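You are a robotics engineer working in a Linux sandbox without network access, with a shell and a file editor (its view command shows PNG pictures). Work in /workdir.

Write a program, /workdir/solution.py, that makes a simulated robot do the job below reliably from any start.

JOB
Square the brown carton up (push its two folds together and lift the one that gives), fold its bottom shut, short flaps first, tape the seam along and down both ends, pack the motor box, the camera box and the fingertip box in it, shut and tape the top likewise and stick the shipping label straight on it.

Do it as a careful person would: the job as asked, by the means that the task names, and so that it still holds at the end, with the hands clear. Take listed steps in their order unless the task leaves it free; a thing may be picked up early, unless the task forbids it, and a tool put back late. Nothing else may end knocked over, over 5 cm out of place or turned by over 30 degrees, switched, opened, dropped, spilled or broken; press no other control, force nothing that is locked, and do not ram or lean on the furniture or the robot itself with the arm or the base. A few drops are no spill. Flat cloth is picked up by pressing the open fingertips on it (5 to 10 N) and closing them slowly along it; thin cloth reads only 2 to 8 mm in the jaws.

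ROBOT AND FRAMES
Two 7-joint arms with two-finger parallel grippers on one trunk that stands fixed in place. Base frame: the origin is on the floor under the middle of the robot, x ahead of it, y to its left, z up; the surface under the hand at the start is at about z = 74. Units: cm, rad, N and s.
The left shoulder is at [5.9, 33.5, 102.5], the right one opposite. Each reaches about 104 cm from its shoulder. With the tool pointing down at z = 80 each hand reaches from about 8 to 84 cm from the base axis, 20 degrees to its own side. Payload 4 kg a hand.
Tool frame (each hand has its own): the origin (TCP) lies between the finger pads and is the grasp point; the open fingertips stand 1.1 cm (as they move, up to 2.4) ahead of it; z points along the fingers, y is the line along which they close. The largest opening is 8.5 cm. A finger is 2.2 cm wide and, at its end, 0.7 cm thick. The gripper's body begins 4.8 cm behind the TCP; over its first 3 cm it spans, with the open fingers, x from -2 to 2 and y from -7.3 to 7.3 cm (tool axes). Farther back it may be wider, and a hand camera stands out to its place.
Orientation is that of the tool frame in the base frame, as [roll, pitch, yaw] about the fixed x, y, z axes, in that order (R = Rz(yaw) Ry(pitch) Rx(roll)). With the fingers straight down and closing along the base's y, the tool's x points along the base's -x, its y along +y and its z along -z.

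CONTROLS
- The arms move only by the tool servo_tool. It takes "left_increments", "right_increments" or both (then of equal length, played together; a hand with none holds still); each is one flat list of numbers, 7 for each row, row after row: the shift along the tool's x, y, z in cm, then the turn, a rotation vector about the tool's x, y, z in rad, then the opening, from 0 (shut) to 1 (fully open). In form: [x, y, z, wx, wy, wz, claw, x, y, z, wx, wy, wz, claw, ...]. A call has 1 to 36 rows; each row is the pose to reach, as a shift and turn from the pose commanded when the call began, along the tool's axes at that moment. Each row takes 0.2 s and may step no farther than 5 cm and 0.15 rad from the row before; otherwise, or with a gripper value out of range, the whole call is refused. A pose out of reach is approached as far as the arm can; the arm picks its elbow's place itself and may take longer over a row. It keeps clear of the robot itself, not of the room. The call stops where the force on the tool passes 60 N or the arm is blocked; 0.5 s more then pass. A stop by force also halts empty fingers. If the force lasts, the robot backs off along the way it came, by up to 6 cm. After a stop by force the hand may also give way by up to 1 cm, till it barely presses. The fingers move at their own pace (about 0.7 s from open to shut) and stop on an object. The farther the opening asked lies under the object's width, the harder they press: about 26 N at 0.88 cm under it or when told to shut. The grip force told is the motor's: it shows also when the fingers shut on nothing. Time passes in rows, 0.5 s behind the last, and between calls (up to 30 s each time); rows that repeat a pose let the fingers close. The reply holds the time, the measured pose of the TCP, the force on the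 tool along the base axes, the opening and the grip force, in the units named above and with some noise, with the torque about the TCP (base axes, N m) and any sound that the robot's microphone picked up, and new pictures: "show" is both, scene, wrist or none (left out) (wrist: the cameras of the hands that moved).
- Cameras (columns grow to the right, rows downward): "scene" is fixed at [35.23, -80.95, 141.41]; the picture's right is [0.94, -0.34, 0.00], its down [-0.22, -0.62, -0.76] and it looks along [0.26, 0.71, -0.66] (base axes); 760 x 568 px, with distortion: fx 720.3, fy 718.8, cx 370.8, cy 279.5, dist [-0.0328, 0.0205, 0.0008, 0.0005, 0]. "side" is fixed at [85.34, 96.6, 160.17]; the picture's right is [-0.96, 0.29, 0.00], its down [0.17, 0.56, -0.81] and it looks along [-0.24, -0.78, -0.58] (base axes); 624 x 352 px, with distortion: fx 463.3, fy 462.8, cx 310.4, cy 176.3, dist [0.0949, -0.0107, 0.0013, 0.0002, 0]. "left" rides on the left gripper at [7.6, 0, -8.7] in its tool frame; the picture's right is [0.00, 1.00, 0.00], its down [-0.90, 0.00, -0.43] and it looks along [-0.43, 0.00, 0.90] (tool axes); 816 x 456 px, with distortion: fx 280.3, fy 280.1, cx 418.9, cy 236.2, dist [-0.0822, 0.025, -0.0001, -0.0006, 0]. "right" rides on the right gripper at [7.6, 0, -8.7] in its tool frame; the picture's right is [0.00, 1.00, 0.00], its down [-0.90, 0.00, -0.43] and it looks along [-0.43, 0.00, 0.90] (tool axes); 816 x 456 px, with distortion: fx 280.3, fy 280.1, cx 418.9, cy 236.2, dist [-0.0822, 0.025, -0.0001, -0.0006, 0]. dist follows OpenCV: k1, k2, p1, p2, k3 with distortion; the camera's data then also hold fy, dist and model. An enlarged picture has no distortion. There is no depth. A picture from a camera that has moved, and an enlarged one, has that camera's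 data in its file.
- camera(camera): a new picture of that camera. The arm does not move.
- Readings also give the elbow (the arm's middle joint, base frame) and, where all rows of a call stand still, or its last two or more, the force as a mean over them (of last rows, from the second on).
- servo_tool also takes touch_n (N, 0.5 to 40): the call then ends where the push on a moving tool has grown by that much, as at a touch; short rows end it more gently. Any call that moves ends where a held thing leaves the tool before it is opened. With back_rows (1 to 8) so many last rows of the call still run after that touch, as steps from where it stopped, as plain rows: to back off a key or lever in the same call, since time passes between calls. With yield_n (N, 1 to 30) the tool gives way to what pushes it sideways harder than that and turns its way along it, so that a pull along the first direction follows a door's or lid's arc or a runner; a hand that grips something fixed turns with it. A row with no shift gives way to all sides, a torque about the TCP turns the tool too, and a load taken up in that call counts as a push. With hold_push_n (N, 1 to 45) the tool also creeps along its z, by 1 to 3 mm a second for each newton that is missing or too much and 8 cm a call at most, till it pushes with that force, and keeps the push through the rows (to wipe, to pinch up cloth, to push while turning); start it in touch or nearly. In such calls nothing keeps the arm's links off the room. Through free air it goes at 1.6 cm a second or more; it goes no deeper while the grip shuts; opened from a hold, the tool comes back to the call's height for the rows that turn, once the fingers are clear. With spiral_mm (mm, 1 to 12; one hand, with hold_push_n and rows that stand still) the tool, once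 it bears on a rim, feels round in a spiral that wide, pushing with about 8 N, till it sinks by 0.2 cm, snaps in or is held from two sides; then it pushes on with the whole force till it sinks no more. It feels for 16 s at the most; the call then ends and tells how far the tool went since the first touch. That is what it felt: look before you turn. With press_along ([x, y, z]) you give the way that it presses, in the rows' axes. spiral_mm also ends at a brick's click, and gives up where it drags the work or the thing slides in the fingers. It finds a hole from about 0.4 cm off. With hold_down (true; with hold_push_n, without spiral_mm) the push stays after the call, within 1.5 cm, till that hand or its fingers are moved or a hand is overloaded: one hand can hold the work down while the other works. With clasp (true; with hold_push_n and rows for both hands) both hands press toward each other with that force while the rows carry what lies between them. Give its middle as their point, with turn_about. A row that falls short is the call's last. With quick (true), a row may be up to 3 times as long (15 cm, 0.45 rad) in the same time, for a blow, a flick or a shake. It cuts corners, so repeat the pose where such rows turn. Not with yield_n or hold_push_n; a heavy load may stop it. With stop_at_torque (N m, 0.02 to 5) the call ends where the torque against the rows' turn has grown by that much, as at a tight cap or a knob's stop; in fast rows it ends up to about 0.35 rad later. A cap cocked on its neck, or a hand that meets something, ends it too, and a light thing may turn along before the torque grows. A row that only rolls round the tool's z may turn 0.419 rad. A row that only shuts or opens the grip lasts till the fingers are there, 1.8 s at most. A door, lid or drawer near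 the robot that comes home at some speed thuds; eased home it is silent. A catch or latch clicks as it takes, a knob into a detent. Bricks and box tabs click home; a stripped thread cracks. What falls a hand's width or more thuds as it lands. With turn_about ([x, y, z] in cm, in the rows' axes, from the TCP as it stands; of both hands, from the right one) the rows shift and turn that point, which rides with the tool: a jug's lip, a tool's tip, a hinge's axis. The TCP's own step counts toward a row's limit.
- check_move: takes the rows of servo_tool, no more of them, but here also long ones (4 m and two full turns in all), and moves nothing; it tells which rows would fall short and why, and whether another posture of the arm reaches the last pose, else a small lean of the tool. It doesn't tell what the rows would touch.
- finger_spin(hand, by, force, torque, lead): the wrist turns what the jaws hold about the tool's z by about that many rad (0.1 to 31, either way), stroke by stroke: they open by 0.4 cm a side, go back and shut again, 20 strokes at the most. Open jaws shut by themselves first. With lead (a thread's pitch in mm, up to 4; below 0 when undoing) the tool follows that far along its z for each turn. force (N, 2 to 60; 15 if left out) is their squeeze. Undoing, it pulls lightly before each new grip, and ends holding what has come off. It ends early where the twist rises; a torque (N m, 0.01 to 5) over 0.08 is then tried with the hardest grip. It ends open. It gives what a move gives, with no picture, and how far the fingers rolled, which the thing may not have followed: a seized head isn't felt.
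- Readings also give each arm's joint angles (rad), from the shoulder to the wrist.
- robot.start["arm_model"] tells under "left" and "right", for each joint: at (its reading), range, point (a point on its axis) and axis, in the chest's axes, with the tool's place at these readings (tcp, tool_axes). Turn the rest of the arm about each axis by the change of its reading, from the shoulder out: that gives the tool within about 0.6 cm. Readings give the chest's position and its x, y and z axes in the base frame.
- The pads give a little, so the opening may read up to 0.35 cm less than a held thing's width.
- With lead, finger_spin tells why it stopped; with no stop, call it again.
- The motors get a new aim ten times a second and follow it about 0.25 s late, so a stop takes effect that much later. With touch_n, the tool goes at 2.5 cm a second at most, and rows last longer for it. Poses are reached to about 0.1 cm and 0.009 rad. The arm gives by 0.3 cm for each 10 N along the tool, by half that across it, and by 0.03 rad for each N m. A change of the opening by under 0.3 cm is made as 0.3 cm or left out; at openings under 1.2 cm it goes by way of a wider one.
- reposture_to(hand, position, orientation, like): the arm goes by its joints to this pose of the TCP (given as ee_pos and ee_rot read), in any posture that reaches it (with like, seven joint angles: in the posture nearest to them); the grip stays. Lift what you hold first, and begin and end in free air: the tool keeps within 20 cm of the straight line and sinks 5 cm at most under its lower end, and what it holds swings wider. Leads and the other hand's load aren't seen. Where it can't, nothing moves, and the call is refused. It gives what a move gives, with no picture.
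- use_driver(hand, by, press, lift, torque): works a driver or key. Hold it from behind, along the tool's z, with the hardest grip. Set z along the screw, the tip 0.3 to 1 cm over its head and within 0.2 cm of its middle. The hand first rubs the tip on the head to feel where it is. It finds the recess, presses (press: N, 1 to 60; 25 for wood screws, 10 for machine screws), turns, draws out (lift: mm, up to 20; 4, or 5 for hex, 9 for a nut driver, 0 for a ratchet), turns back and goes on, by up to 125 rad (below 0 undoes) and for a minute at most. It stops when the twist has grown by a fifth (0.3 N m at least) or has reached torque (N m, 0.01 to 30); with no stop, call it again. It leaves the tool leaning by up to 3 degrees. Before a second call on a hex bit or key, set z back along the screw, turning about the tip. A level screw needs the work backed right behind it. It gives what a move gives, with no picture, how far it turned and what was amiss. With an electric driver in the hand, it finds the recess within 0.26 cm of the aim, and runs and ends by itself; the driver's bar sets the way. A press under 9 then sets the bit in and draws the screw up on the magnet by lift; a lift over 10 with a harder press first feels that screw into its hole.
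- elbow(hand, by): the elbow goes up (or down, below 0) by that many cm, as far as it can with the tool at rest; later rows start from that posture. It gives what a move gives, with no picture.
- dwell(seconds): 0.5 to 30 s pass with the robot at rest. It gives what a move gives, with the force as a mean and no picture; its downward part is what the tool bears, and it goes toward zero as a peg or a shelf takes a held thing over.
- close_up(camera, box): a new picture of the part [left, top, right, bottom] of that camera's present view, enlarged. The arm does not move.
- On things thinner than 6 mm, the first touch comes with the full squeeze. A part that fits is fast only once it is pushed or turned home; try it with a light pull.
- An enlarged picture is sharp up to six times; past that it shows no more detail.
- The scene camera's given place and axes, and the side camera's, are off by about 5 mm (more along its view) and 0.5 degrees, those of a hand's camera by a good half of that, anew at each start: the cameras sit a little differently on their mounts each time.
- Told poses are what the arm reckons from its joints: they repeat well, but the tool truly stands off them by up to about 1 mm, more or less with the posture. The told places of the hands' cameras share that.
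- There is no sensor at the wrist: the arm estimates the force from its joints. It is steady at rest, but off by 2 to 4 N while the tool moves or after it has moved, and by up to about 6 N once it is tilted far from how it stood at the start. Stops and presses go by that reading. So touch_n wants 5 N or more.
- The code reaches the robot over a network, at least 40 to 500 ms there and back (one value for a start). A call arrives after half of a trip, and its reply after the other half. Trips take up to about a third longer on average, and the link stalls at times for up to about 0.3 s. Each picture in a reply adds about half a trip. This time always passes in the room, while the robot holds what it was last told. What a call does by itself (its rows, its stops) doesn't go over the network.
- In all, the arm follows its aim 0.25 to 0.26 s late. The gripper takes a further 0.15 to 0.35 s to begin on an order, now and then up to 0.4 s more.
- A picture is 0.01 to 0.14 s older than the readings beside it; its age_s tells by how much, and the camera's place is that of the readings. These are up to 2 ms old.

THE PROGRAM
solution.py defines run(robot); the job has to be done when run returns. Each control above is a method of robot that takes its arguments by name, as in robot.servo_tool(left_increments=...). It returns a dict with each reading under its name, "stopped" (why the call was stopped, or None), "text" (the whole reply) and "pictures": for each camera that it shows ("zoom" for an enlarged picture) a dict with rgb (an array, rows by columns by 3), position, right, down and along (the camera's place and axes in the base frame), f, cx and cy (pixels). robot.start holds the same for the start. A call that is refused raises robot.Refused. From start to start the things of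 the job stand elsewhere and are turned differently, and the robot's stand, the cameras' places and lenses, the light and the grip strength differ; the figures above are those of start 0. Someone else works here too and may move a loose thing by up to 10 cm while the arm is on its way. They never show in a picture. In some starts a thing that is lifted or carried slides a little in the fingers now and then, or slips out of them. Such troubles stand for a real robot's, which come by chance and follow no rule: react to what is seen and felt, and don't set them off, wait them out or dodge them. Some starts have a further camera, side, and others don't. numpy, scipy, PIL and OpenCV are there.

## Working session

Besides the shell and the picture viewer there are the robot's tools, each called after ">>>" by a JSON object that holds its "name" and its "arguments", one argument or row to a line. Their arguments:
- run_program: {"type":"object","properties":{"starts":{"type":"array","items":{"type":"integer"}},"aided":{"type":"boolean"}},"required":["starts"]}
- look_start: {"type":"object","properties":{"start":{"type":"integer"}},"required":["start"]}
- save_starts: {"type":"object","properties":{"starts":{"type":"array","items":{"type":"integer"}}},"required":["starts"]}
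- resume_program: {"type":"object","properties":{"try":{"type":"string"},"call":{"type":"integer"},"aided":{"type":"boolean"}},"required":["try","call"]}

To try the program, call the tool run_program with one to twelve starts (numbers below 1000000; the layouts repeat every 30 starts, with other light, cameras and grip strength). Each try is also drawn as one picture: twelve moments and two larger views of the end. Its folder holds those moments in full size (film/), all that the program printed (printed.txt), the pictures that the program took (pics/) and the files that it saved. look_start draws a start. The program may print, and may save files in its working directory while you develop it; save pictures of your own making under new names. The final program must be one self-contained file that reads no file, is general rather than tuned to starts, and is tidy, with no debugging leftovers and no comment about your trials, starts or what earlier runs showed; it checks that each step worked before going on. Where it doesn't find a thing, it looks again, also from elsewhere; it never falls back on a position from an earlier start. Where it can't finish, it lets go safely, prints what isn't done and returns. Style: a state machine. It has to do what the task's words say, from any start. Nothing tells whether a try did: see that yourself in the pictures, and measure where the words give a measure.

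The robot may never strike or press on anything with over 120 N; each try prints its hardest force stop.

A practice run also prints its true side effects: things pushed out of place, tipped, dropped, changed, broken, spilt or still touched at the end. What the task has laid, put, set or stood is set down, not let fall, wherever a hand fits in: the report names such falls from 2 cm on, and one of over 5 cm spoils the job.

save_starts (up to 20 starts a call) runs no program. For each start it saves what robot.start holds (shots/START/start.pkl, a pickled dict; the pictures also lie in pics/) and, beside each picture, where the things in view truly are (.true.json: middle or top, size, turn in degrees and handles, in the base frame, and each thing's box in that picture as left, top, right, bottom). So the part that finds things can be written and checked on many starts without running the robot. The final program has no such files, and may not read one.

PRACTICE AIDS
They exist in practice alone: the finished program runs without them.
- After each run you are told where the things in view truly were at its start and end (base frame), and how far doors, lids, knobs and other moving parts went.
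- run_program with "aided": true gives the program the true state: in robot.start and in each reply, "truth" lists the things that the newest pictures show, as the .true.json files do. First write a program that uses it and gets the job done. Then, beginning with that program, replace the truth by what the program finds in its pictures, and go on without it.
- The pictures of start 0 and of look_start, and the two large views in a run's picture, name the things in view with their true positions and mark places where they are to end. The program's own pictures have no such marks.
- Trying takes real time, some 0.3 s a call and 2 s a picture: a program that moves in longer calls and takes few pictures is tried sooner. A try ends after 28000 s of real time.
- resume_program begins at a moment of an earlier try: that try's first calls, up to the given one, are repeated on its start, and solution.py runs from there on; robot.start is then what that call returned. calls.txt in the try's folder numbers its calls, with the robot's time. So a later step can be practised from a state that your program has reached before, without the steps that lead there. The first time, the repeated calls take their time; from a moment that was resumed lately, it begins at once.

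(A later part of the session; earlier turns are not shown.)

View /workdir/tmp/o.png

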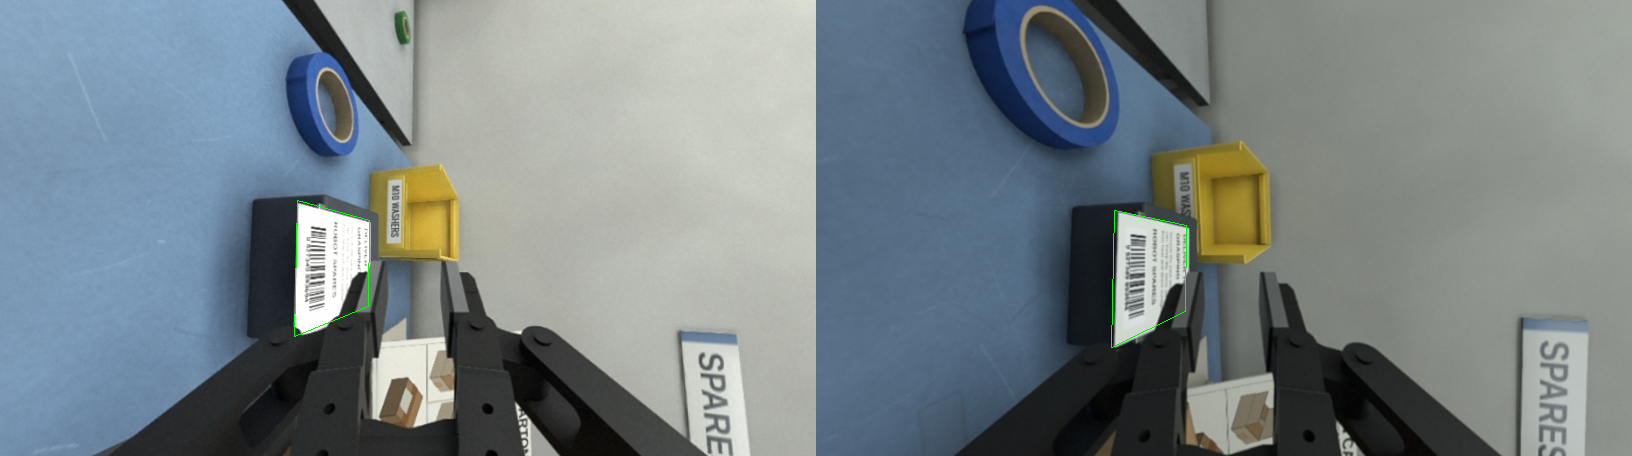

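```bash
cd /workdir; wc -l parts/*.py; cat parts/a_base.py parts/c_vision.py
```

```text
   138 parts/a_base.py
   407 parts/b_arm.py
   253 parts/c_vision.py
   282 parts/d_things.py
   302 parts/e_paths.py
   967 parts/f_job.py
  2349 total
"""Erects a flat carton, tapes its bottom, packs three boxes, tapes its top and labels it.

Lengths are in cm, angles in degrees unless they are joint angles, forces in N. The carton's own axes
are u (along the seam, to the robot's left) and v (across the seam, away from the robot).
"""
from collections import Counter, namedtuple
from functools import partial
from itertools import combinations, product

import cv2
import numpy as np
from scipy.optimize import least_squares
from scipy.spatial.transform import Rotation

X, Y, Z = np.eye(3)
HANDS = ("left", "right")
SIDE = {"left": 1, "right": -1}
OTHER = {"left": "right", "right": "left"}
TABLE = 74.0
STROKE = 8.5

# The carton: half sizes to the creases, and the length of a flap.
HALF_U, HALF_V, HALF_WALL, FLAP, BOARD = 11.2, 9.25, 5.05, 9.2, 0.4
SHORT_HINGE, SHUT_TOP, LONG_HALF, SHORT_HALF, FLAT = 4.6, 5.25, 10.3, 8.6, 3.0
BOXES = {"motor box": (8.0, 4.5, 4.0), "camera box": (6.5, 5.0, 3.5), "fingertip box": (9.0, 4.0, 3.0)}
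BOX_COLOUR = {"motor box": "blue", "camera box": "red", "fingertip box": "orange"}
LABEL_LENGTH, LABEL_WIDTH, FEEDER_TOP = 11.4, 9.1, 81.5
# The tape gun's own axes: x from the handle to the roller, y towards the roll, z up as it lies.
GUN_LEVEL = 76.9
ROLL, ROLLER, HANDLE = (3.65, 1.0), np.array([14.15, -5.05, 0.0]), np.array([-8.8, -1.75, 0.0])


class Trouble(Exception):
    """A step did not work out."""


# ---------------------------------------------------------------------------------------------- geometry

Pose = namedtuple("Pose", "p R opening")
Block = namedtuple("Block", "centre R half")


def sin(degrees):
    return np.sin(np.radians(degrees))


def cos(degrees):
    return np.cos(np.radians(degrees))


def unit(vector):
    return np.asarray(vector, float) / np.linalg.norm(vector)


def rot(axis, degrees):
    return Rotation.from_rotvec(unit(axis) * np.radians(degrees)).as_matrix()


def yawed(degrees):
    c, s = cos(degrees), sin(degrees)
    return np.array([[c, -s, 0], [s, c, 0], [0, 0, 1.0]])


def wrap(degrees, period=360):
    return (degrees + period / 2) % period - period / 2


def turn_between(first, second):
    return Rotation.from_matrix(second @ first.T).as_rotvec()


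def aimed(fingers, camera):
    """The orientation with the fingers along one direction and the camera towards the other."""
    z = unit(fingers)
    x = unit(camera - z * (camera @ z))
    return np.stack([x, np.cross(z, x), z], 1)


def leaning(out, degrees, camera=1):
    """A hand that leans from upright towards `out`, with its camera on that side (1) or opposite (-1)."""
    return aimed(-Z * cos(degrees) - out * sin(degrees), (out * cos(degrees) - Z * sin(degrees)) * camera)


def finger_reach(opening):
    """How far the fingertips stand ahead of the TCP."""
    return np.interp(opening, [0, 0.25, 0.5, 0.75, 1], [2.4, 2.35, 2.15, 1.75, 1.1])


def tips_at(point, R, opening=0.0, short=0.0):
    """The pose that puts the fingertips, or a place `short` behind them, at a point."""
    return Pose(point - R[:, 2] * (finger_reach(opening) - short), R, opening)


def shifted(pose, by):
    return pose._replace(p=pose.p + by)


def opened(pose, opening):
    return pose._replace(opening=opening)


def steps_between(first, second, cm, rad):
    return max(1, int(np.ceil(max(np.linalg.norm(second.p - first.p) / cm,
                                  np.linalg.norm(turn_between(first.R, second.R)) / rad) - 1e-6)))


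def between(first, second, count):
    """`count` even steps that lead from one pose to the next."""
    turn = turn_between(first.R, second.R)
    return [Pose(first.p + (second.p - first.p) * k, Rotation.from_rotvec(turn * k).as_matrix() @ first.R,
                 second.opening) for k in np.arange(1, count + 1) / count]


def block(centre, R, size):
    return Block(np.asarray(centre, float), R, np.asarray(size, float) / 2)


CORNER_SIGNS = np.array(list(product((-1, 1), repeat=3)))


def corners(solid):
    return solid.centre + (CORNER_SIGNS * solid.half) @ solid.R.T


def gap_to_blocks(balls, blocks):
    """The least gap between balls (..., n, 4: centre and radius) and blocks."""
    gap = np.full(balls.shape[:-2], 99.0)
    for solid in blocks:
        out = np.abs((balls[..., :3] - solid.centre) @ solid.R) - solid.half
        distance = np.linalg.norm(np.maximum(out, 0), axis=-1) + np.minimum(out.max(-1), 0)
        gap = np.minimum(gap, (distance - balls[..., 3]).min(-1))
    return gap


def gap_to_balls(balls, others):
    a, b = balls[..., :3], others[..., :3]
    squares = (a ** 2).sum(-1)[..., :, None] + (b ** 2).sum(-1)[..., None, :] - 2 * a @ np.swapaxes(b, -1, -2)
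    return ((np.sqrt(np.maximum(squares, 0)) - others[..., None, :, 3]).min(-1) - balls[..., 3]).min(-1)
# ------------------------------------------------------------------------------------------------ vision

TABLE_COLOUR = np.array([103.5, 123.0, 150.0])


def ramp(value, low, high):
    return np.clip((value - low) / (high - low), 0, 1)


class View:
    """An undistorted picture of a hand camera, with per-pixel evidence for the colours of the job's things."""

    def __init__(self, picture, robot_balls):
        self.K = np.array([[picture["f"], 0, picture["cx"]], [0, picture.get("fy", picture["f"]), picture["cy"]], [0, 0, 1]])
        self.rgb = cv2.undistort(np.ascontiguousarray(picture["rgb"]), self.K, np.array(picture.get("dist", np.zeros(5)), float))
        self.told = np.array(picture["position"], float), np.stack([picture[k] for k in ("right", "down", "along")], 1)
        self.robot_balls = robot_balls
        self.calibrate(np.zeros(6), np.ones(3))

    def place(self, mount):
        """Takes the camera's offset on its mount: a shift and a turn, in its own axes."""
        position, axes = self.told
        self.position, self.axes = position + axes @ mount[:3], axes @ Rotation.from_rotvec(mount[3:]).as_matrix()

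    def calibrate(self, mount, gain):
        self.place(mount)
        self.gain, self.maps = gain, {}

    def project(self, points):
        local = (points - self.position) @ self.axes
        return local[:, :2] / np.maximum(local[:, 2:], 1.5) * self.K[[0, 1], [0, 1]] + self.K[:2, 2]

    def rays(self, pixels):
        flat = (np.asarray(pixels, float) - self.K[:2, 2]) / self.K[[0, 1], [0, 1]]
        rays = np.c_[flat, np.ones(len(flat))] @ self.axes.T
        return rays / np.linalg.norm(rays, axis=1, keepdims=True)

    def free(self):
        """1 where no part of the robot is in the way."""
        if "free" not in self.maps:
            free = np.ones(self.rgb.shape[:2], np.uint8)
            for ball in self.robot_balls:
                ray = ball[:3] - self.position
                if ray @ self.axes[:, 2] > ball[3] + 1:
                    rim = aimed(ray, np.array([0.6, 0.48, 0.64]))[:, :2] @ np.array([cos(np.arange(0, 360, 30)), sin(np.arange(0, 360, 30))])
                    outline = self.project(ball[:3] + rim.T * (ball[3] * 1.15 + 0.25))
                    cv2.fillConvexPoly(free, np.clip(outline, -3000, 3000).astype(np.int32), 0)
            self.maps["free"] = free
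        return self.maps["free"]

    def colour(self, names):
        """How well each pixel fits one of some named colours, from 0 to 1; grey never counts more than half."""
        if "white" not in self.maps:
            r, g, b = cv2.split(cv2.GaussianBlur(self.rgb.astype(np.float32), (0, 0), 0.7) * self.gain.astype(np.float32) + 5)
            rg, gb = np.log(r / g), np.log(g / b)
            warm = ramp(rg + gb, 0.18, 0.34) * ramp(rg, 0.06, 0.13)
            red = ramp(r - g, 22, 42) * ramp(rg - 2 * gb, -0.08, 0.05)
            orange = np.maximum(ramp(r - b, 85, 105) * ramp(rg, 0.18, 0.25), ramp(rg, 0.33, 0.4)) * ramp(gb, 0.12, 0.22) * (1 - red)
            blue = np.maximum(ramp(b - g, 34, 44), ramp(gb, -0.27, -0.34) * ramp(b - g, 18, 26))
            self.maps.update(
                red=red, orange=orange, brown=warm * (1 - red) * (1 - orange) * ramp(gb, 0.9, 0.7), blue=blue,
                white=ramp(np.minimum(np.minimum(r, g), b), 125, 160) * ramp(np.abs(rg + gb), 0.24, 0.14),
                table=ramp(rg + gb, -0.16, -0.26) * (1 - blue), grey=0.5 * ramp(np.abs(rg + gb), 0.2, 0.12), dark=ramp(np.maximum(r, g), 100, 65),
                warmth=rg + gb, light=np.log(g))
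        if names not in self.maps:
            self.maps[names] = np.minimum(sum(self.maps[name] for name in names.split()), 1)
        return self.maps[names]

    def sample(self, image, points, hiding=()):
        """The values of a map at points in space; NaN where they are out of sight."""
        pixels = self.project(points).astype(np.float32)
        pixels[(points - self.position) @ self.axes[:, 2] < 2] = -9
        padded = np.pad(pixels, ((0, -len(pixels) % 256), (0, 0))).reshape(-1, 256, 2)
        masked = np.where(self.unhidden(hiding), image, np.nan).astype(np.float32)
        return cv2.remap(masked, padded, None, cv2.INTER_LINEAR, borderValue=np.nan).ravel()[:len(points)]

    def painted(self, parts, window):
        """An image of a window (left, top, right, bottom) with each part's number, from 1 on, where it shows."""
        image = np.zeros((window[3] - window[1], window[2] - window[0]), np.uint8)
        for number, outlines in enumerate(parts, 1):
            for outline in outlines:
                cv2.fillConvexPoly(image, cv2.convexHull((np.clip(outline - window[:2], -3000, 3000) * 16).astype(np.int32)), number, shift=4)
        return image

    def outlines(self, solids):
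        """The pixels of the corners of those convex solids (n, corners, 3) that lie ahead."""
        ahead = ((solids - self.position) @ self.axes[:, 2]).max(1) > 2
        return self.project(solids.reshape(-1, 3)).reshape(len(solids), -1, 2)[ahead]

    def unhidden(self, blocks):
        """1 where neither the robot nor one of the blocks is in the picture."""
        if not blocks:
            return self.free()
        solids = np.array([corners(solid) for solid in blocks])
        return self.free() * (self.painted([self.outlines(solids)], np.array([0, 0, *self.rgb.shape[1::-1]])) == 0)


def colour_gain(views):
    """The gains that give the bench, the bluest large surface, its usual colour in a camera's pictures."""
    pixels = np.vstack([cv2.blur(view.rgb, (5, 5))[::4, ::4].reshape(-1, 3) for view in views]) + 1.0
    pixels = pixels[pixels.max(1) > 45]
    blueness = np.log(pixels[:, 2] / pixels[:, 0])
    return TABLE_COLOUR / np.median(pixels[np.abs(blueness - np.percentile(blueness, 90)) < 0.08], 0)


def find_mounts(views):
    """Each hand camera's offset on its mount, from features seen in several pictures; views is {hand: views}."""
    detector, matcher = cv2.SIFT_create(contrastThreshold=0.015, enable_precise_upscale=True), cv2.BFMatcher()
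    seen = [(HANDS.index(hand), view, *detector.detectAndCompute(cv2.cvtColor(view.rgb, cv2.COLOR_RGB2GRAY), view.free()))
            for hand in HANDS for view in views[hand]]
    pairs = []
    for first, second in combinations([item for item in seen if len(item[2]) > 1], 2):
        matches = [best for best, rival in matcher.knnMatch(first[3], second[3], 2) if best.distance < 0.8 * rival.distance]
        if matches and np.linalg.norm(first[1].position - second[1].position) > 5:
            pairs.append([(first[0], first[1], np.array([first[2][match.queryIdx].pt for match in matches])),
                          (second[0], second[1], np.array([second[2][match.trainIdx].pt for match in matches]))])

    def crossings(mounts, pair):
        for camera, view, _ in pair:
            view.place(mounts[6 * camera:6 * camera + 6])
        (a, along_a), (b, along_b) = ((view.position, view.rays(pixels)) for _, view, pixels in pair)
        normal = np.cross(along_a, along_b)
        size = np.maximum(np.linalg.norm(normal, axis=1), 1e-6)
        depth = np.einsum("ij,ij->i", np.cross(b - a, along_b), normal) / size ** 2
        return normal @ (b - a) / size, a + along_a * depth[:, None]

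    def misses(mounts):
        prior = mounts / np.tile([0.3] * 3 + [0.005] * 3, 2)
        return np.concatenate([crossings(mounts, pair)[0] / 0.15 for pair in pairs] + [prior] * 2)

    mounts = np.zeros(12)
    for tolerance in (1.5, 0.45):
        for pair in pairs:
            miss, point = crossings(mounts, pair)
            good = (np.abs(miss) < tolerance) & (point[:, 2] > TABLE - 2) & (point[:, 2] < TABLE + 28) & (np.abs(point[:, 0] - 50) < 45)
            pair[:] = [(camera, view, pixels[good]) for camera, view, pixels in pair]
        mounts = least_squares(misses, mounts, loss="soft_l1", x_scale=np.tile([1] * 3 + [0.02] * 3, 2)).x
    return {hand: mounts[6 * camera:6 * camera + 6] for camera, hand in enumerate(HANDS)}


# A shape is a list of parts, painted in their order: (colours, convex solids as an array of corners).
Place = namedtuple("Place", "x y yaw up pitch roll", defaults=(0.0, 0.0, 0.0))
GRID = 0.5
GRID_X, GRID_Y = np.arange(10, 95, GRID), np.arange(-95, 55, GRID)


def from_above(views, colours, level, hiding=()):
    """A map of a level over the bench: how well each spot fits the colours, by the views that show it."""
    x, y = np.meshgrid(GRID_X, GRID_Y)
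    points = np.c_[x.ravel(), y.ravel(), np.full(x.size, level)]
    samples = np.array([view.sample(view.colour(colours), points, hiding) for view in views])
    return (np.nansum(samples, 0) / (np.isfinite(samples).sum(0) + 0.3)).reshape(x.shape).astype(np.float32)


def search(views, level, patches, yaws, hiding=(), barred=()):
    """The best score and place of a flat pattern, well outside the barred blocks; patches are (colours, weight, outline)."""
    maps = {colours: from_above(views, colours, level, hiding) for colours in {patch[0] for patch in patches}}
    half = int(max(np.linalg.norm(outline, axis=1).max() for _, _, outline in patches) / GRID) + 1
    spots = np.stack(np.broadcast_arrays(GRID_X, GRID_Y[:, None], level, 2.5), -1)
    best, outside = None, gap_to_blocks(spots[:, :, None], barred) > 0 if barred else True
    for yaw in yaws:
        score = np.where(outside, 0, -np.inf)
        for colours, weight, outline in patches:
            kernel = np.zeros((2 * half + 1,) * 2, np.float32)
            cv2.fillConvexPoly(kernel, ((outline @ yawed(yaw)[:2, :2].T / GRID + half) * 16).astype(np.int32), 1, shift=4)
            score = score + weight * cv2.filter2D(maps[colours], -1, kernel / kernel.sum(), borderType=cv2.BORDER_CONSTANT)
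        row, column = np.unravel_index(score.argmax(), score.shape)
        if best is None or score[row, column] > best[0]:
            best = score[row, column], Place(GRID_X[column], GRID_Y[row], float(yaw))
    return best


def rectangle(length, width, x=0.0, y=0.0):
    return np.array([[1, 1], [-1, 1], [-1, -1], [1, -1]]) * [length / 2, width / 2] + [x, y]


def disc(radius, x=0.0, y=0.0):
    angles = np.arange(0, 360, 20)
    return np.c_[x + radius * cos(angles), y + radius * sin(angles)]


def prism(outline, low, high):
    return np.vstack([np.c_[outline, np.full(len(outline), level)] for level in (low, high)])


def placed(shape, origin, R):
    return [(colours, np.asarray(solids) @ R.T + origin) for colours, solids in shape]


class Match:
    """Compares shapes with pictures: a pixel counts for a shape if it has the colour expected, else against it.

    shape_of gives the shape for a state as it shows to an eye at some place; with `voting`, only so many of its parts count.
    """

    def __init__(self, views, shape_of, hiding=(), voting=None):
        self.views, self.shape_of, self.voting = views, shape_of, voting
        self.masks, self.weights = [view.unhidden(hiding) for view in views], {}

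    def tally(self, state):
        """The sum of the pixels' votes, and the number of pixels that voted."""
        votes, voters = 0.0, 0.0
        for k, view in enumerate(self.views):
            shape = self.shape_of(state, view.position)
            parts = [view.outlines(solids) for _, solids in shape]
            pixels = np.vstack([part.reshape(-1, 2) for part in parts] + [np.zeros((0, 2))])
            if not len(pixels):
                continue
            size = view.rgb.shape[1::-1]
            window = np.r_[np.clip(pixels.min(0) - 1, 0, size), np.clip(pixels.max(0) + 2, 0, size)].astype(int)
            if window[2] > window[0] and window[3] > window[1]:
                image, crop = view.painted(parts, window), np.s_[window[1]:window[3], window[0]:window[2]]
                for number, (colours, _) in enumerate(shape[:self.voting], 1):
                    if (k, colours) not in self.weights:
                        self.weights[k, colours] = ((2 * view.colour(colours) - 1) * self.masks[k]).astype(np.float32)
                    inside = (image == number).view(np.uint8)
                    votes += cv2.mean(self.weights[k, colours][crop], inside)[0] * cv2.countNonZero(inside)
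                    voters += cv2.countNonZero(inside & self.masks[k][crop])
        return votes, voters

    def agreement(self, state):
        """The share of the shape's visible pixels that have the colours expected; 0 if hardly any are visible."""
        votes, voters = self.tally(state)
        return 0.5 + 0.5 * votes / voters if voters > 150 else 0.0

    def fit(self, state, steps, halvings=5, hold=0.0):
        """Climbs from a state to the best one near by; steps is {field: first step}. Leaving costs `hold` votes a step."""
        fields, first = list(steps), np.array(list(steps.values()), float)
        origin = np.array([getattr(state, field) for field in fields], float)

        def moved(by):
            return state._replace(**dict(zip(fields, origin + by * first)))

        def worth(by):
            return self.tally(moved(by))[0] - hold * np.abs(by).sum()

        at = np.zeros(len(fields))
        best = worth(at)
        for size in 0.5 ** np.arange(halvings + 1):
            for _ in range(8):
                before = at
                for step in np.eye(len(fields)) * size:
                    for sign in (1, -1):
                        value = worth(at + sign * step)
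                        if value > best:
                            at, best = at + sign * step, value
                            break
                if at is before:
                    break
                value = worth(2 * at - before)
                if value > best:
                    at, best = 2 * at - before, value
        return moved(at)
```

```bash
cd /workdir; cat parts/d_things.py
```

```text
# ------------------------------------------------------------------------------------------------ things

class Carton(namedtuple("Carton", "x y yaw roll skew left right near far sealed")):
    """The carton on the bench. It rolls about u: 0 lying with its bottom to the robot, 90 bottom up, 270 top up.

    skew is the angle between its walls. left and right (the short flaps), near and far are the angles, from straight
    to shut at 90, of the flaps at the end being worked on: the bottom, or the top once the bottom is sealed.
    """

    @property
    def u(self):
        return yawed(self.yaw)[:, 1]

    @property
    def v(self):
        return yawed(self.yaw)[:, 0]

    @property
    def centre(self):
        return np.array([self.x, self.y, self.boards()[0][:4, 2].mean()])

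    def at(self, u=0.0, v=0.0, up=0.0):
        return self.centre + self.u * u + self.v * v + Z * up

    def folded(self, short, long):
        return self._replace(left=short, right=short, near=long, far=long)

    def moved_to(self, place):
        return self._replace(x=place[0], y=place[1], yaw=place[2])

    def boards(self):
        """Centres, axes and half sizes of the four walls and eight flaps."""
        rise = sin(self.skew)
        half_u, half_v, slant = HALF_U - 0.2 * (1 - rise), HALF_V - 0.15 * (1 - rise), Z * rise - Y * cos(self.skew)
        across = Y * rise + Z * cos(self.skew)
        middles = np.array([-slant * half_v, slant * half_v, Y * half_u, -Y * half_u])
        along, outward = np.array([Y, Y, slant, slant]), np.array([-Z, Z, across, -across])
        worked = np.array([*(self.near, self.far)[::-1 if self.sealed else 1], self.left, self.right])
        centres, axes = [middles], [np.stack([np.tile(X, (4, 1)), along, outward], 2)]
        halves = [[(HALF_WALL, half + BOARD / 2 * rise, BOARD / 2) for half in (half_u, half_u, half_v, half_v)]]
        for end, angles in ((-X, np.full(4, 90) if self.sealed else worked), (X, worked if self.sealed else np.zeros(4))):
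            c, s = cos(angles)[:, None], sin(angles)[:, None]
            flap = end * c - outward * s
            centres.append(middles + end * np.array([[HALF_WALL], [HALF_WALL], [SHORT_HINGE], [SHORT_HINGE]]) + flap * FLAP / 2)
            axes.append(np.stack([flap, along, outward * c + end * s], 2))
            halves.append([(FLAP / 2, half, BOARD / 2) for half in (LONG_HALF, LONG_HALF, SHORT_HALF, SHORT_HALF)])
        R = yawed(self.yaw) @ rot(Y, self.roll)
        centres, axes, halves = np.vstack(centres) @ R.T, R @ np.vstack(axes), np.vstack(halves)
        lowest = (centres[:, 2] - (np.abs(axes[:, 2]) * halves).sum(1)).min()
        return centres + [self.x, self.y, TABLE - lowest], axes, halves

    def blocks(self):
        return [Block(*board) for board in zip(*self.boards())]

    def solids(self):
        centres, axes, halves = self.boards()
        return centres[:, None] + (CORNER_SIGNS * halves[:, None]) @ axes.transpose(0, 2, 1)

    def bounds(self):
        """One block round all of it."""
        points = self.solids().reshape(-1, 3) @ yawed(self.yaw)
        return block(yawed(self.yaw) @ (points.min(0) + points.max(0)) / 2, yawed(self.yaw), np.ptp(points, axis=0))

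    def shape(self, _eye):
        return [("brown orange", self.solids())]

    def gaps(self, places, blocks):
        """The least gap to the blocks, and the x nearest to the robot, were it to stand at places (n, 3)."""
        centres, axes, halves = self.moved_to((0, 0, 0)).boards()
        mesh = np.array(list(product((-1, 0, 1), np.linspace(-1, 1, 8), (0,))))
        points = (centres[:, None] + (mesh * halves[:, None]) @ axes.transpose(0, 2, 1)).reshape(-1, 3)
        points = np.array([points @ yawed(yaw).T + [x, y, 0] for x, y, yaw in places])
        return gap_to_blocks(np.concatenate([points, np.full(points.shape[:2] + (1,), 0.4)], 2), blocks), points[..., 0].min(1)


def frame_of(place, level):
    return np.array([place.x, place.y, level + place.up]), yawed(place.yaw) @ rot(Y, place.pitch) @ rot(X, place.roll)


def box_shape(name):
    colours = BOX_COLOUR[name].replace("orange", "orange brown") + " white grey"
    return [(colours, [CORNER_SIGNS * np.array(BOXES[name]) / 2])]


GUN_SHAPE = [("red", [prism(rectangle(12.8, 2.0, *HANDLE[:2]), -1.5, 1.5)]),
             ("orange brown", [prism(disc(5.4, *ROLL), -2.4, 2.4)]),
             ("red", [prism(disc(3.65, *ROLL), 2.4, 2.4)])]
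GUN_BACK = GUN_SHAPE[:2] + [("red", [prism(disc(3.65, *ROLL), -2.4, -2.4)]),
                            ("white grey", [prism([(-3.8, 2.2), (6.7, 2.2), (14.9, -4.7), (14.2, -5.8), (-3.8, -3.3)], -2.85, -2.85)])]
# The ways in which things can come to rest: the gun's rise, pitch and roll, and a box's pitch and roll.
GUN_RESTS = [(0, 0, 0), (-0.2, -3, 180), (1.7, -7, 90), (2, -22, -90), (6, 50, -90)]
BOX_RESTS = [(0, 0), (0, 90), (90, 90)]
LABEL_SHAPE = [("white grey", [prism(rectangle(LABEL_LENGTH, LABEL_WIDTH), 0, 0)])]

# For each thing on the bench: the height of its own origin, its shape, and the blocks (centre, size) that cover it.
Kind = namedtuple("Kind", "level shape blocks")
KINDS = {name: Kind(TABLE + size[2] / 2, box_shape(name), [((0, 0, 0), size)]) for name, size in BOXES.items()}
KINDS["gun"] = Kind(GUN_LEVEL, GUN_SHAPE, [((*ROLL, 0), (10.4, 10.4, 5.8)), ((12, -3, 0), (7, 6.5, 5.4)), (HANDLE, (12.8, 2, 3))])
KINDS["label"] = Kind(FEEDER_TOP, LABEL_SHAPE, [((0, 0, 0), (LABEL_LENGTH, LABEL_WIDTH, 0.1))])
KINDS["feeder"] = Kind(FEEDER_TOP, None, [((2.9, 0, -3.75), (11.4, 11.8, 7.5))])
KINDS["tape roll"] = Kind(TABLE + 1.25, None, [((0, 0, 0), (10.6, 7, 2.5)), ((0, 0, 0), (7, 10.6, 2.5))])
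KINDS["pen pot"] = Kind(TABLE + 5, None, [((0, 0, 0), (8.6, 6, 10)), ((0, 0, 0), (6, 8.6, 10))])


def blocks_of(name, place):
    origin, R = frame_of(place, KINDS[name].level)
    return [block(origin + R @ np.array(centre), R, size) for centre, size in KINDS[name].blocks]


def spot(name, views, hiding=(), raised=0.0, barred=()):
    """Searches the bench for a box, the gun or the label, raised above its usual level; None if it is not seen."""
    if name == "gun":
        level, yaws = GUN_LEVEL + 2, range(0, 360, 10)
        patches = [("red", 0.5, disc(3.4, *ROLL)), ("orange brown", 0.6, disc(5.4, *ROLL)), ("red", 0.4, rectangle(12, 2, *HANDLE[:2])),
                   ("red white", -0.3, disc(8, *ROLL))]
    elif name == "label":
        level, yaws = FEEDER_TOP, range(-85, 90, 5)
        patches = [("white", 2.6, rectangle(LABEL_LENGTH, LABEL_WIDTH)), ("white", -2.6, rectangle(LABEL_LENGTH + 5, LABEL_WIDTH + 5))]
    else:
        (length, width, height), colour = BOXES[name], BOX_COLOUR[name]
        level, yaws = TABLE + height, range(0, 180, 10)
        patches = [(colour, 2, rectangle(length, width)), (colour + " white", 1, rectangle(length, width)),
                   ("white", 1, rectangle(length, 0.35 * width)), (colour + " white", -2.5, rectangle(length + 3, width + 3)),
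                   (colour, -1, rectangle(length, 0.35 * width))]
    score, place = search(views, level + raised, patches, yaws, hiding, barred)
    return place._replace(up=raised) if score > 0.5 else None


def find(name, views, hiding, barred):
    """Like spot, with the thing's outline then fitted to the pictures."""
    place = spot(name, views, hiding, barred=barred)
    if place is None:
        return None
    match = Match(views, partial(shape_at, name), hiding)
    place = match.fit(place, {"x": 0.8, "y": 0.8, "yaw": 6}, 4)
    return place if match.agreement(place) > 0.58 else None


def gun_shape(origin, R, eye):
    return placed(GUN_SHAPE if (eye - origin) @ R[:, 2] > 0 else GUN_BACK, origin, R)


def shape_at(name, place, eye):
    origin, R = frame_of(place, KINDS[name].level)
    return gun_shape(origin, R, eye) if name == "gun" else placed(KINDS[name].shape, origin, R)


def size_of(name, place):
    """A box's length, width and height as it rests."""
    return np.abs(rot(Y, place.pitch) @ rot(X, place.roll)) @ BOXES[name]


def find_fallen_box(name, views, hiding, raised=0.0, barred=()):
    """A box's place, on whichever side it rests; None if it is not seen."""
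    colour, match, fits = BOX_COLOUR[name], Match(views, partial(shape_at, name), hiding), []
    for pitch, roll in BOX_RESTS:
        length, width, height = size_of(name, Place(0, 0, 0, 0, pitch, roll))
        patches = [(colour, 1, rectangle(length, width)), (colour + " white", 0.5, rectangle(length, width)),
                   (colour + " white", -1, rectangle(length + 7, width + 7))]
        score, place = search(views, TABLE + raised + height, patches, range(0, 180, 10), hiding, barred)
        if score > 0.45:
            place = place._replace(up=raised + (height - BOXES[name][2]) / 2, pitch=pitch, roll=roll)
            fits.append(match.fit(place, {"x": 1, "y": 1, "yaw": 15}, 5, hold=30))
    return max((fit for fit in fits if match.agreement(fit) > 0.7), key=match.tally, default=None)


def find_fallen_gun(views, hiding, raised=0.0):
    """The gun's place, on whichever side it lies: its handle is searched for, and the rest fitted; None if it is not seen."""
    match, coloured, handle = (Match(views, partial(shape_at, "gun"), hiding, voting) for voting in (None, 3, 1))
    handles = []
    for up, pitch, roll in GUN_RESTS:
        origin, R = frame_of(Place(0, 0, 0, raised + up, pitch, roll), GUN_LEVEL)
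        patches = [("red", weight, rectangle(12 * cos(pitch), width)) for weight, width in ((1, 2.4), (-1, 7))]
        score, bar = search(views, origin[2] + R[2] @ HANDLE + 1, patches, range(0, 180, 10), hiding)
        handles += [(score, Place(*(bar[:2] - yawed(yaw)[:2] @ R @ HANDLE), yaw, raised + up, pitch, roll)) for yaw in (bar.yaw, bar.yaw + 180)]
    least = max(0.15, 0.6 * max(score for score, _ in handles))
    guesses = [match.fit(guess, {"x": 1.5, "y": 1.5, "yaw": 6}, 1, hold=100) for score, guess in handles if score > least]
    fits = [match.fit(guess, {"x": 1, "y": 1, "yaw": 5, "up": 1, "pitch": 6, "roll": 10}, 4, hold=60 * len(views))
            for guess in sorted(guesses, key=match.agreement)[-3:]]
    fits = [fit for fit in fits if match.agreement(fit) > 0.72 and min(handle.agreement(fit), coloured.agreement(fit)) > 0.55]
    return max(fits, key=coloured.tally, default=None)


def lies_flat(gun):
    return abs(gun.up) < 1.2 and abs(gun.pitch) < 7 and abs(gun.roll) < 12


def find_bystanders(views):
    """The places of those things on the bench that have no part in the job, as far as they are seen."""
    found = {"tape roll": search(views, TABLE + 2, [("blue", 2.4, disc(5.6)), ("blue", -1.4, disc(3.4)), ("blue white", -1, disc(8))], [0]),
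             "pen pot": search(views, TABLE + 1, [("dark", 1, disc(3.8)), ("table", -1, disc(3.8)), ("table", 0.7, disc(7)), ("dark", -1.5, disc(7))], [0])}
    return {name: place for name, (score, place) in found.items() if score > 0.3}


def find_flat_carton(views, hiding):
    size = 2 * (HALF_WALL + FLAP), 2 * (HALF_U + HALF_V)
    _, place = search(views, TABLE + 1, [("brown", 1, rectangle(*size))], range(-80, 90, 10), hiding)
    match = Match(views, Carton.shape, hiding)
    carton = match.fit(Carton(*place[:3], 0, FLAT, 0, 0, 0, 0, False), {"x": 1, "y": 1, "yaw": 4})
    return carton if match.agreement(carton) > 0.85 else None


def find_bench(views):
    """The bench's front edge, and the blocks that stand for the leaflet and for everything round the bench."""
    patches = [("white", 1, rectangle(4, 42, 2)), ("table", 0.5, rectangle(3, 50, -1.5)), ("white", -1, rectangle(3, 50, -1.5)),
               ("table", 0.25, rectangle(4, 5, 2, 23.5)), ("table", 0.25, rectangle(4, 5, 2, -23.5))]
    score, leaflet = search(views, TABLE, patches, range(-21, 22, 3))
    covered = from_above(views, "table", TABLE)[np.abs(GRID_Y - leaflet.y) < 55].mean(0)
    rise = (covered[4:] - covered[:-4])[GRID_X[4:] < leaflet.x - 30]
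    if score < 0.6 or rise.max(initial=0) < 0.15:
        return None
    return bench_of(GRID_X[4 + np.argmax(rise > rise.max() / 2)], leaflet)


Bench = namedtuple("Bench", "front blocks")
MAST = block((-4.5, 0, 125), np.eye(3), (7, 7, 110))


def bench_of(front, leaflet):
    """The leaflet and the wall are kept clear of, and so is what stands behind the leaflet's foot or beside the bench."""
    foot, R = frame_of(leaflet, TABLE)
    low = [((foot[0] + 36, 0), (60, 300)), ((front + 40, foot[1] + 114), (80, 80)), ((front + 40, foot[1] - 106), (80, 80))]
    return Bench(front, [block(foot + R @ [5.4, 0, 13.1], R @ rot(Y, 20), (1.2, 42, 28.4)),
                         block((foot[0] + 52, 0, 120), np.eye(3), (60, 300, 120)), MAST,
                         *(block((*centre, TABLE + 6), np.eye(3), (*size, 13)) for centre, size in low)])


def short_flap_angle(views, carton, side):
    """The angle of a short bottom flap that is too far in for the outline to tell: its free edge stands out against the dark inside."""
    angles, hinge = np.arange(50, 122, 2.0), carton.at(side * HALF_U, up=SHORT_HINGE)
    edges = hinge + (Z * cos(angles)[:, None] - carton.u * side * sin(angles)[:, None]) * FLAP
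    points, contrast = (edges[:, None] + carton.v * np.arange(-6, 6.1)[:, None]).reshape(-1, 3), 1
    for view in views:
        aside = np.cross(points - view.position, carton.v)
        aside *= 0.4 * np.sign(((hinge - points) * aside).sum(1, keepdims=True)) / np.linalg.norm(aside, axis=1, keepdims=True)
        step = view.sample(view.colour("light"), points + aside) - view.sample(view.colour("light"), points - aside)
        contrast = contrast * (0.1 + np.maximum(np.median(np.nan_to_num(step).reshape(len(angles), -1), 1), 0))
    return angles[np.convolve(contrast, [1, 2, 1], "same").argmax()]


def tape_contrasts(views, carton, end=Z):
    """How much warmer the seam's line is than the board beside it: down the right wall, along an end, down the left wall."""
    line = [(-11.45, -2.7), (-11.45, -1.3), *((u, 0.05) for u in (-9, -6, -3, 0, 3, 6, 9)), (11.45, -1.3), (11.45, -2.7)]
    across, contrasts = np.arange(-7, 7.1, 0.25), []
    for u, out in line:
        point = carton.at(u) + end * (SHUT_TOP + out)
        normal = end if out > 0 else carton.u * np.sign(u)
        seen = [view.sample(view.colour("warmth"), point + np.cross(carton.u, end) * across[:, None])
                for view in views if unit(view.position - point) @ normal > 0.15]
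        found = [np.median(row[np.abs(across) < 1.6]) - np.median(row[np.abs(across) > 4]) for row in seen if np.isfinite(row).all()]
        contrasts.append(max(found, key=abs, default=np.nan))
    return np.array(contrasts)


def as_tape_tells(views, carton):
    """The half-taped carton has the same outline on whichever side it lies, so the tape on its walls has to tell."""
    def contrast(guess):
        legs = tape_contrasts(views, guess, yawed(guess.yaw) @ rot(Y, guess.roll) @ -X)[[0, 1, -2, -1]]
        return np.nan_to_num(legs).mean()

    rolled = [carton._replace(roll=roll) for roll in (90, 0, -90)]
    best = max((guess.moved_to((*(guess.centre + carton.bounds().centre - guess.bounds().centre)[:2], guess.yaw)) for guess in rolled), key=contrast)
    return best if contrast(best) > contrast(carton) + 0.15 else carton


def tape_shows(views, carton):
    """Whether the tape shows on both ends and all along the seam; None if the pictures do not tell."""
    contrasts = tape_contrasts(views, carton)
    if (contrasts < 0.17).any():
        return False
    return True if np.isfinite(contrasts[[0, -1]]).all() and np.isnan(contrasts).sum() < 4 else None


def label_on(views, carton):
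    """The label's place on the shut carton's top; None if it is not there."""
    top, R = carton.at(up=SHUT_TOP), yawed(carton.yaw)
    match = Match(views, lambda at, _: placed(LABEL_SHAPE, *frame_of(at, top[2])))
    label = match.fit(Place(*carton.at(v=3.6)[:2], carton.yaw + 90), {"x": 1.5, "y": 1.5, "yaw": 10})
    inside = np.abs((frame_of(label, 0)[0] - top) @ R)[:2] < [HALF_V - LABEL_WIDTH / 2 + 0.5, HALF_U - LABEL_LENGTH / 2]
    return label if inside.all() and match.agreement(label) > 0.8 else None
```

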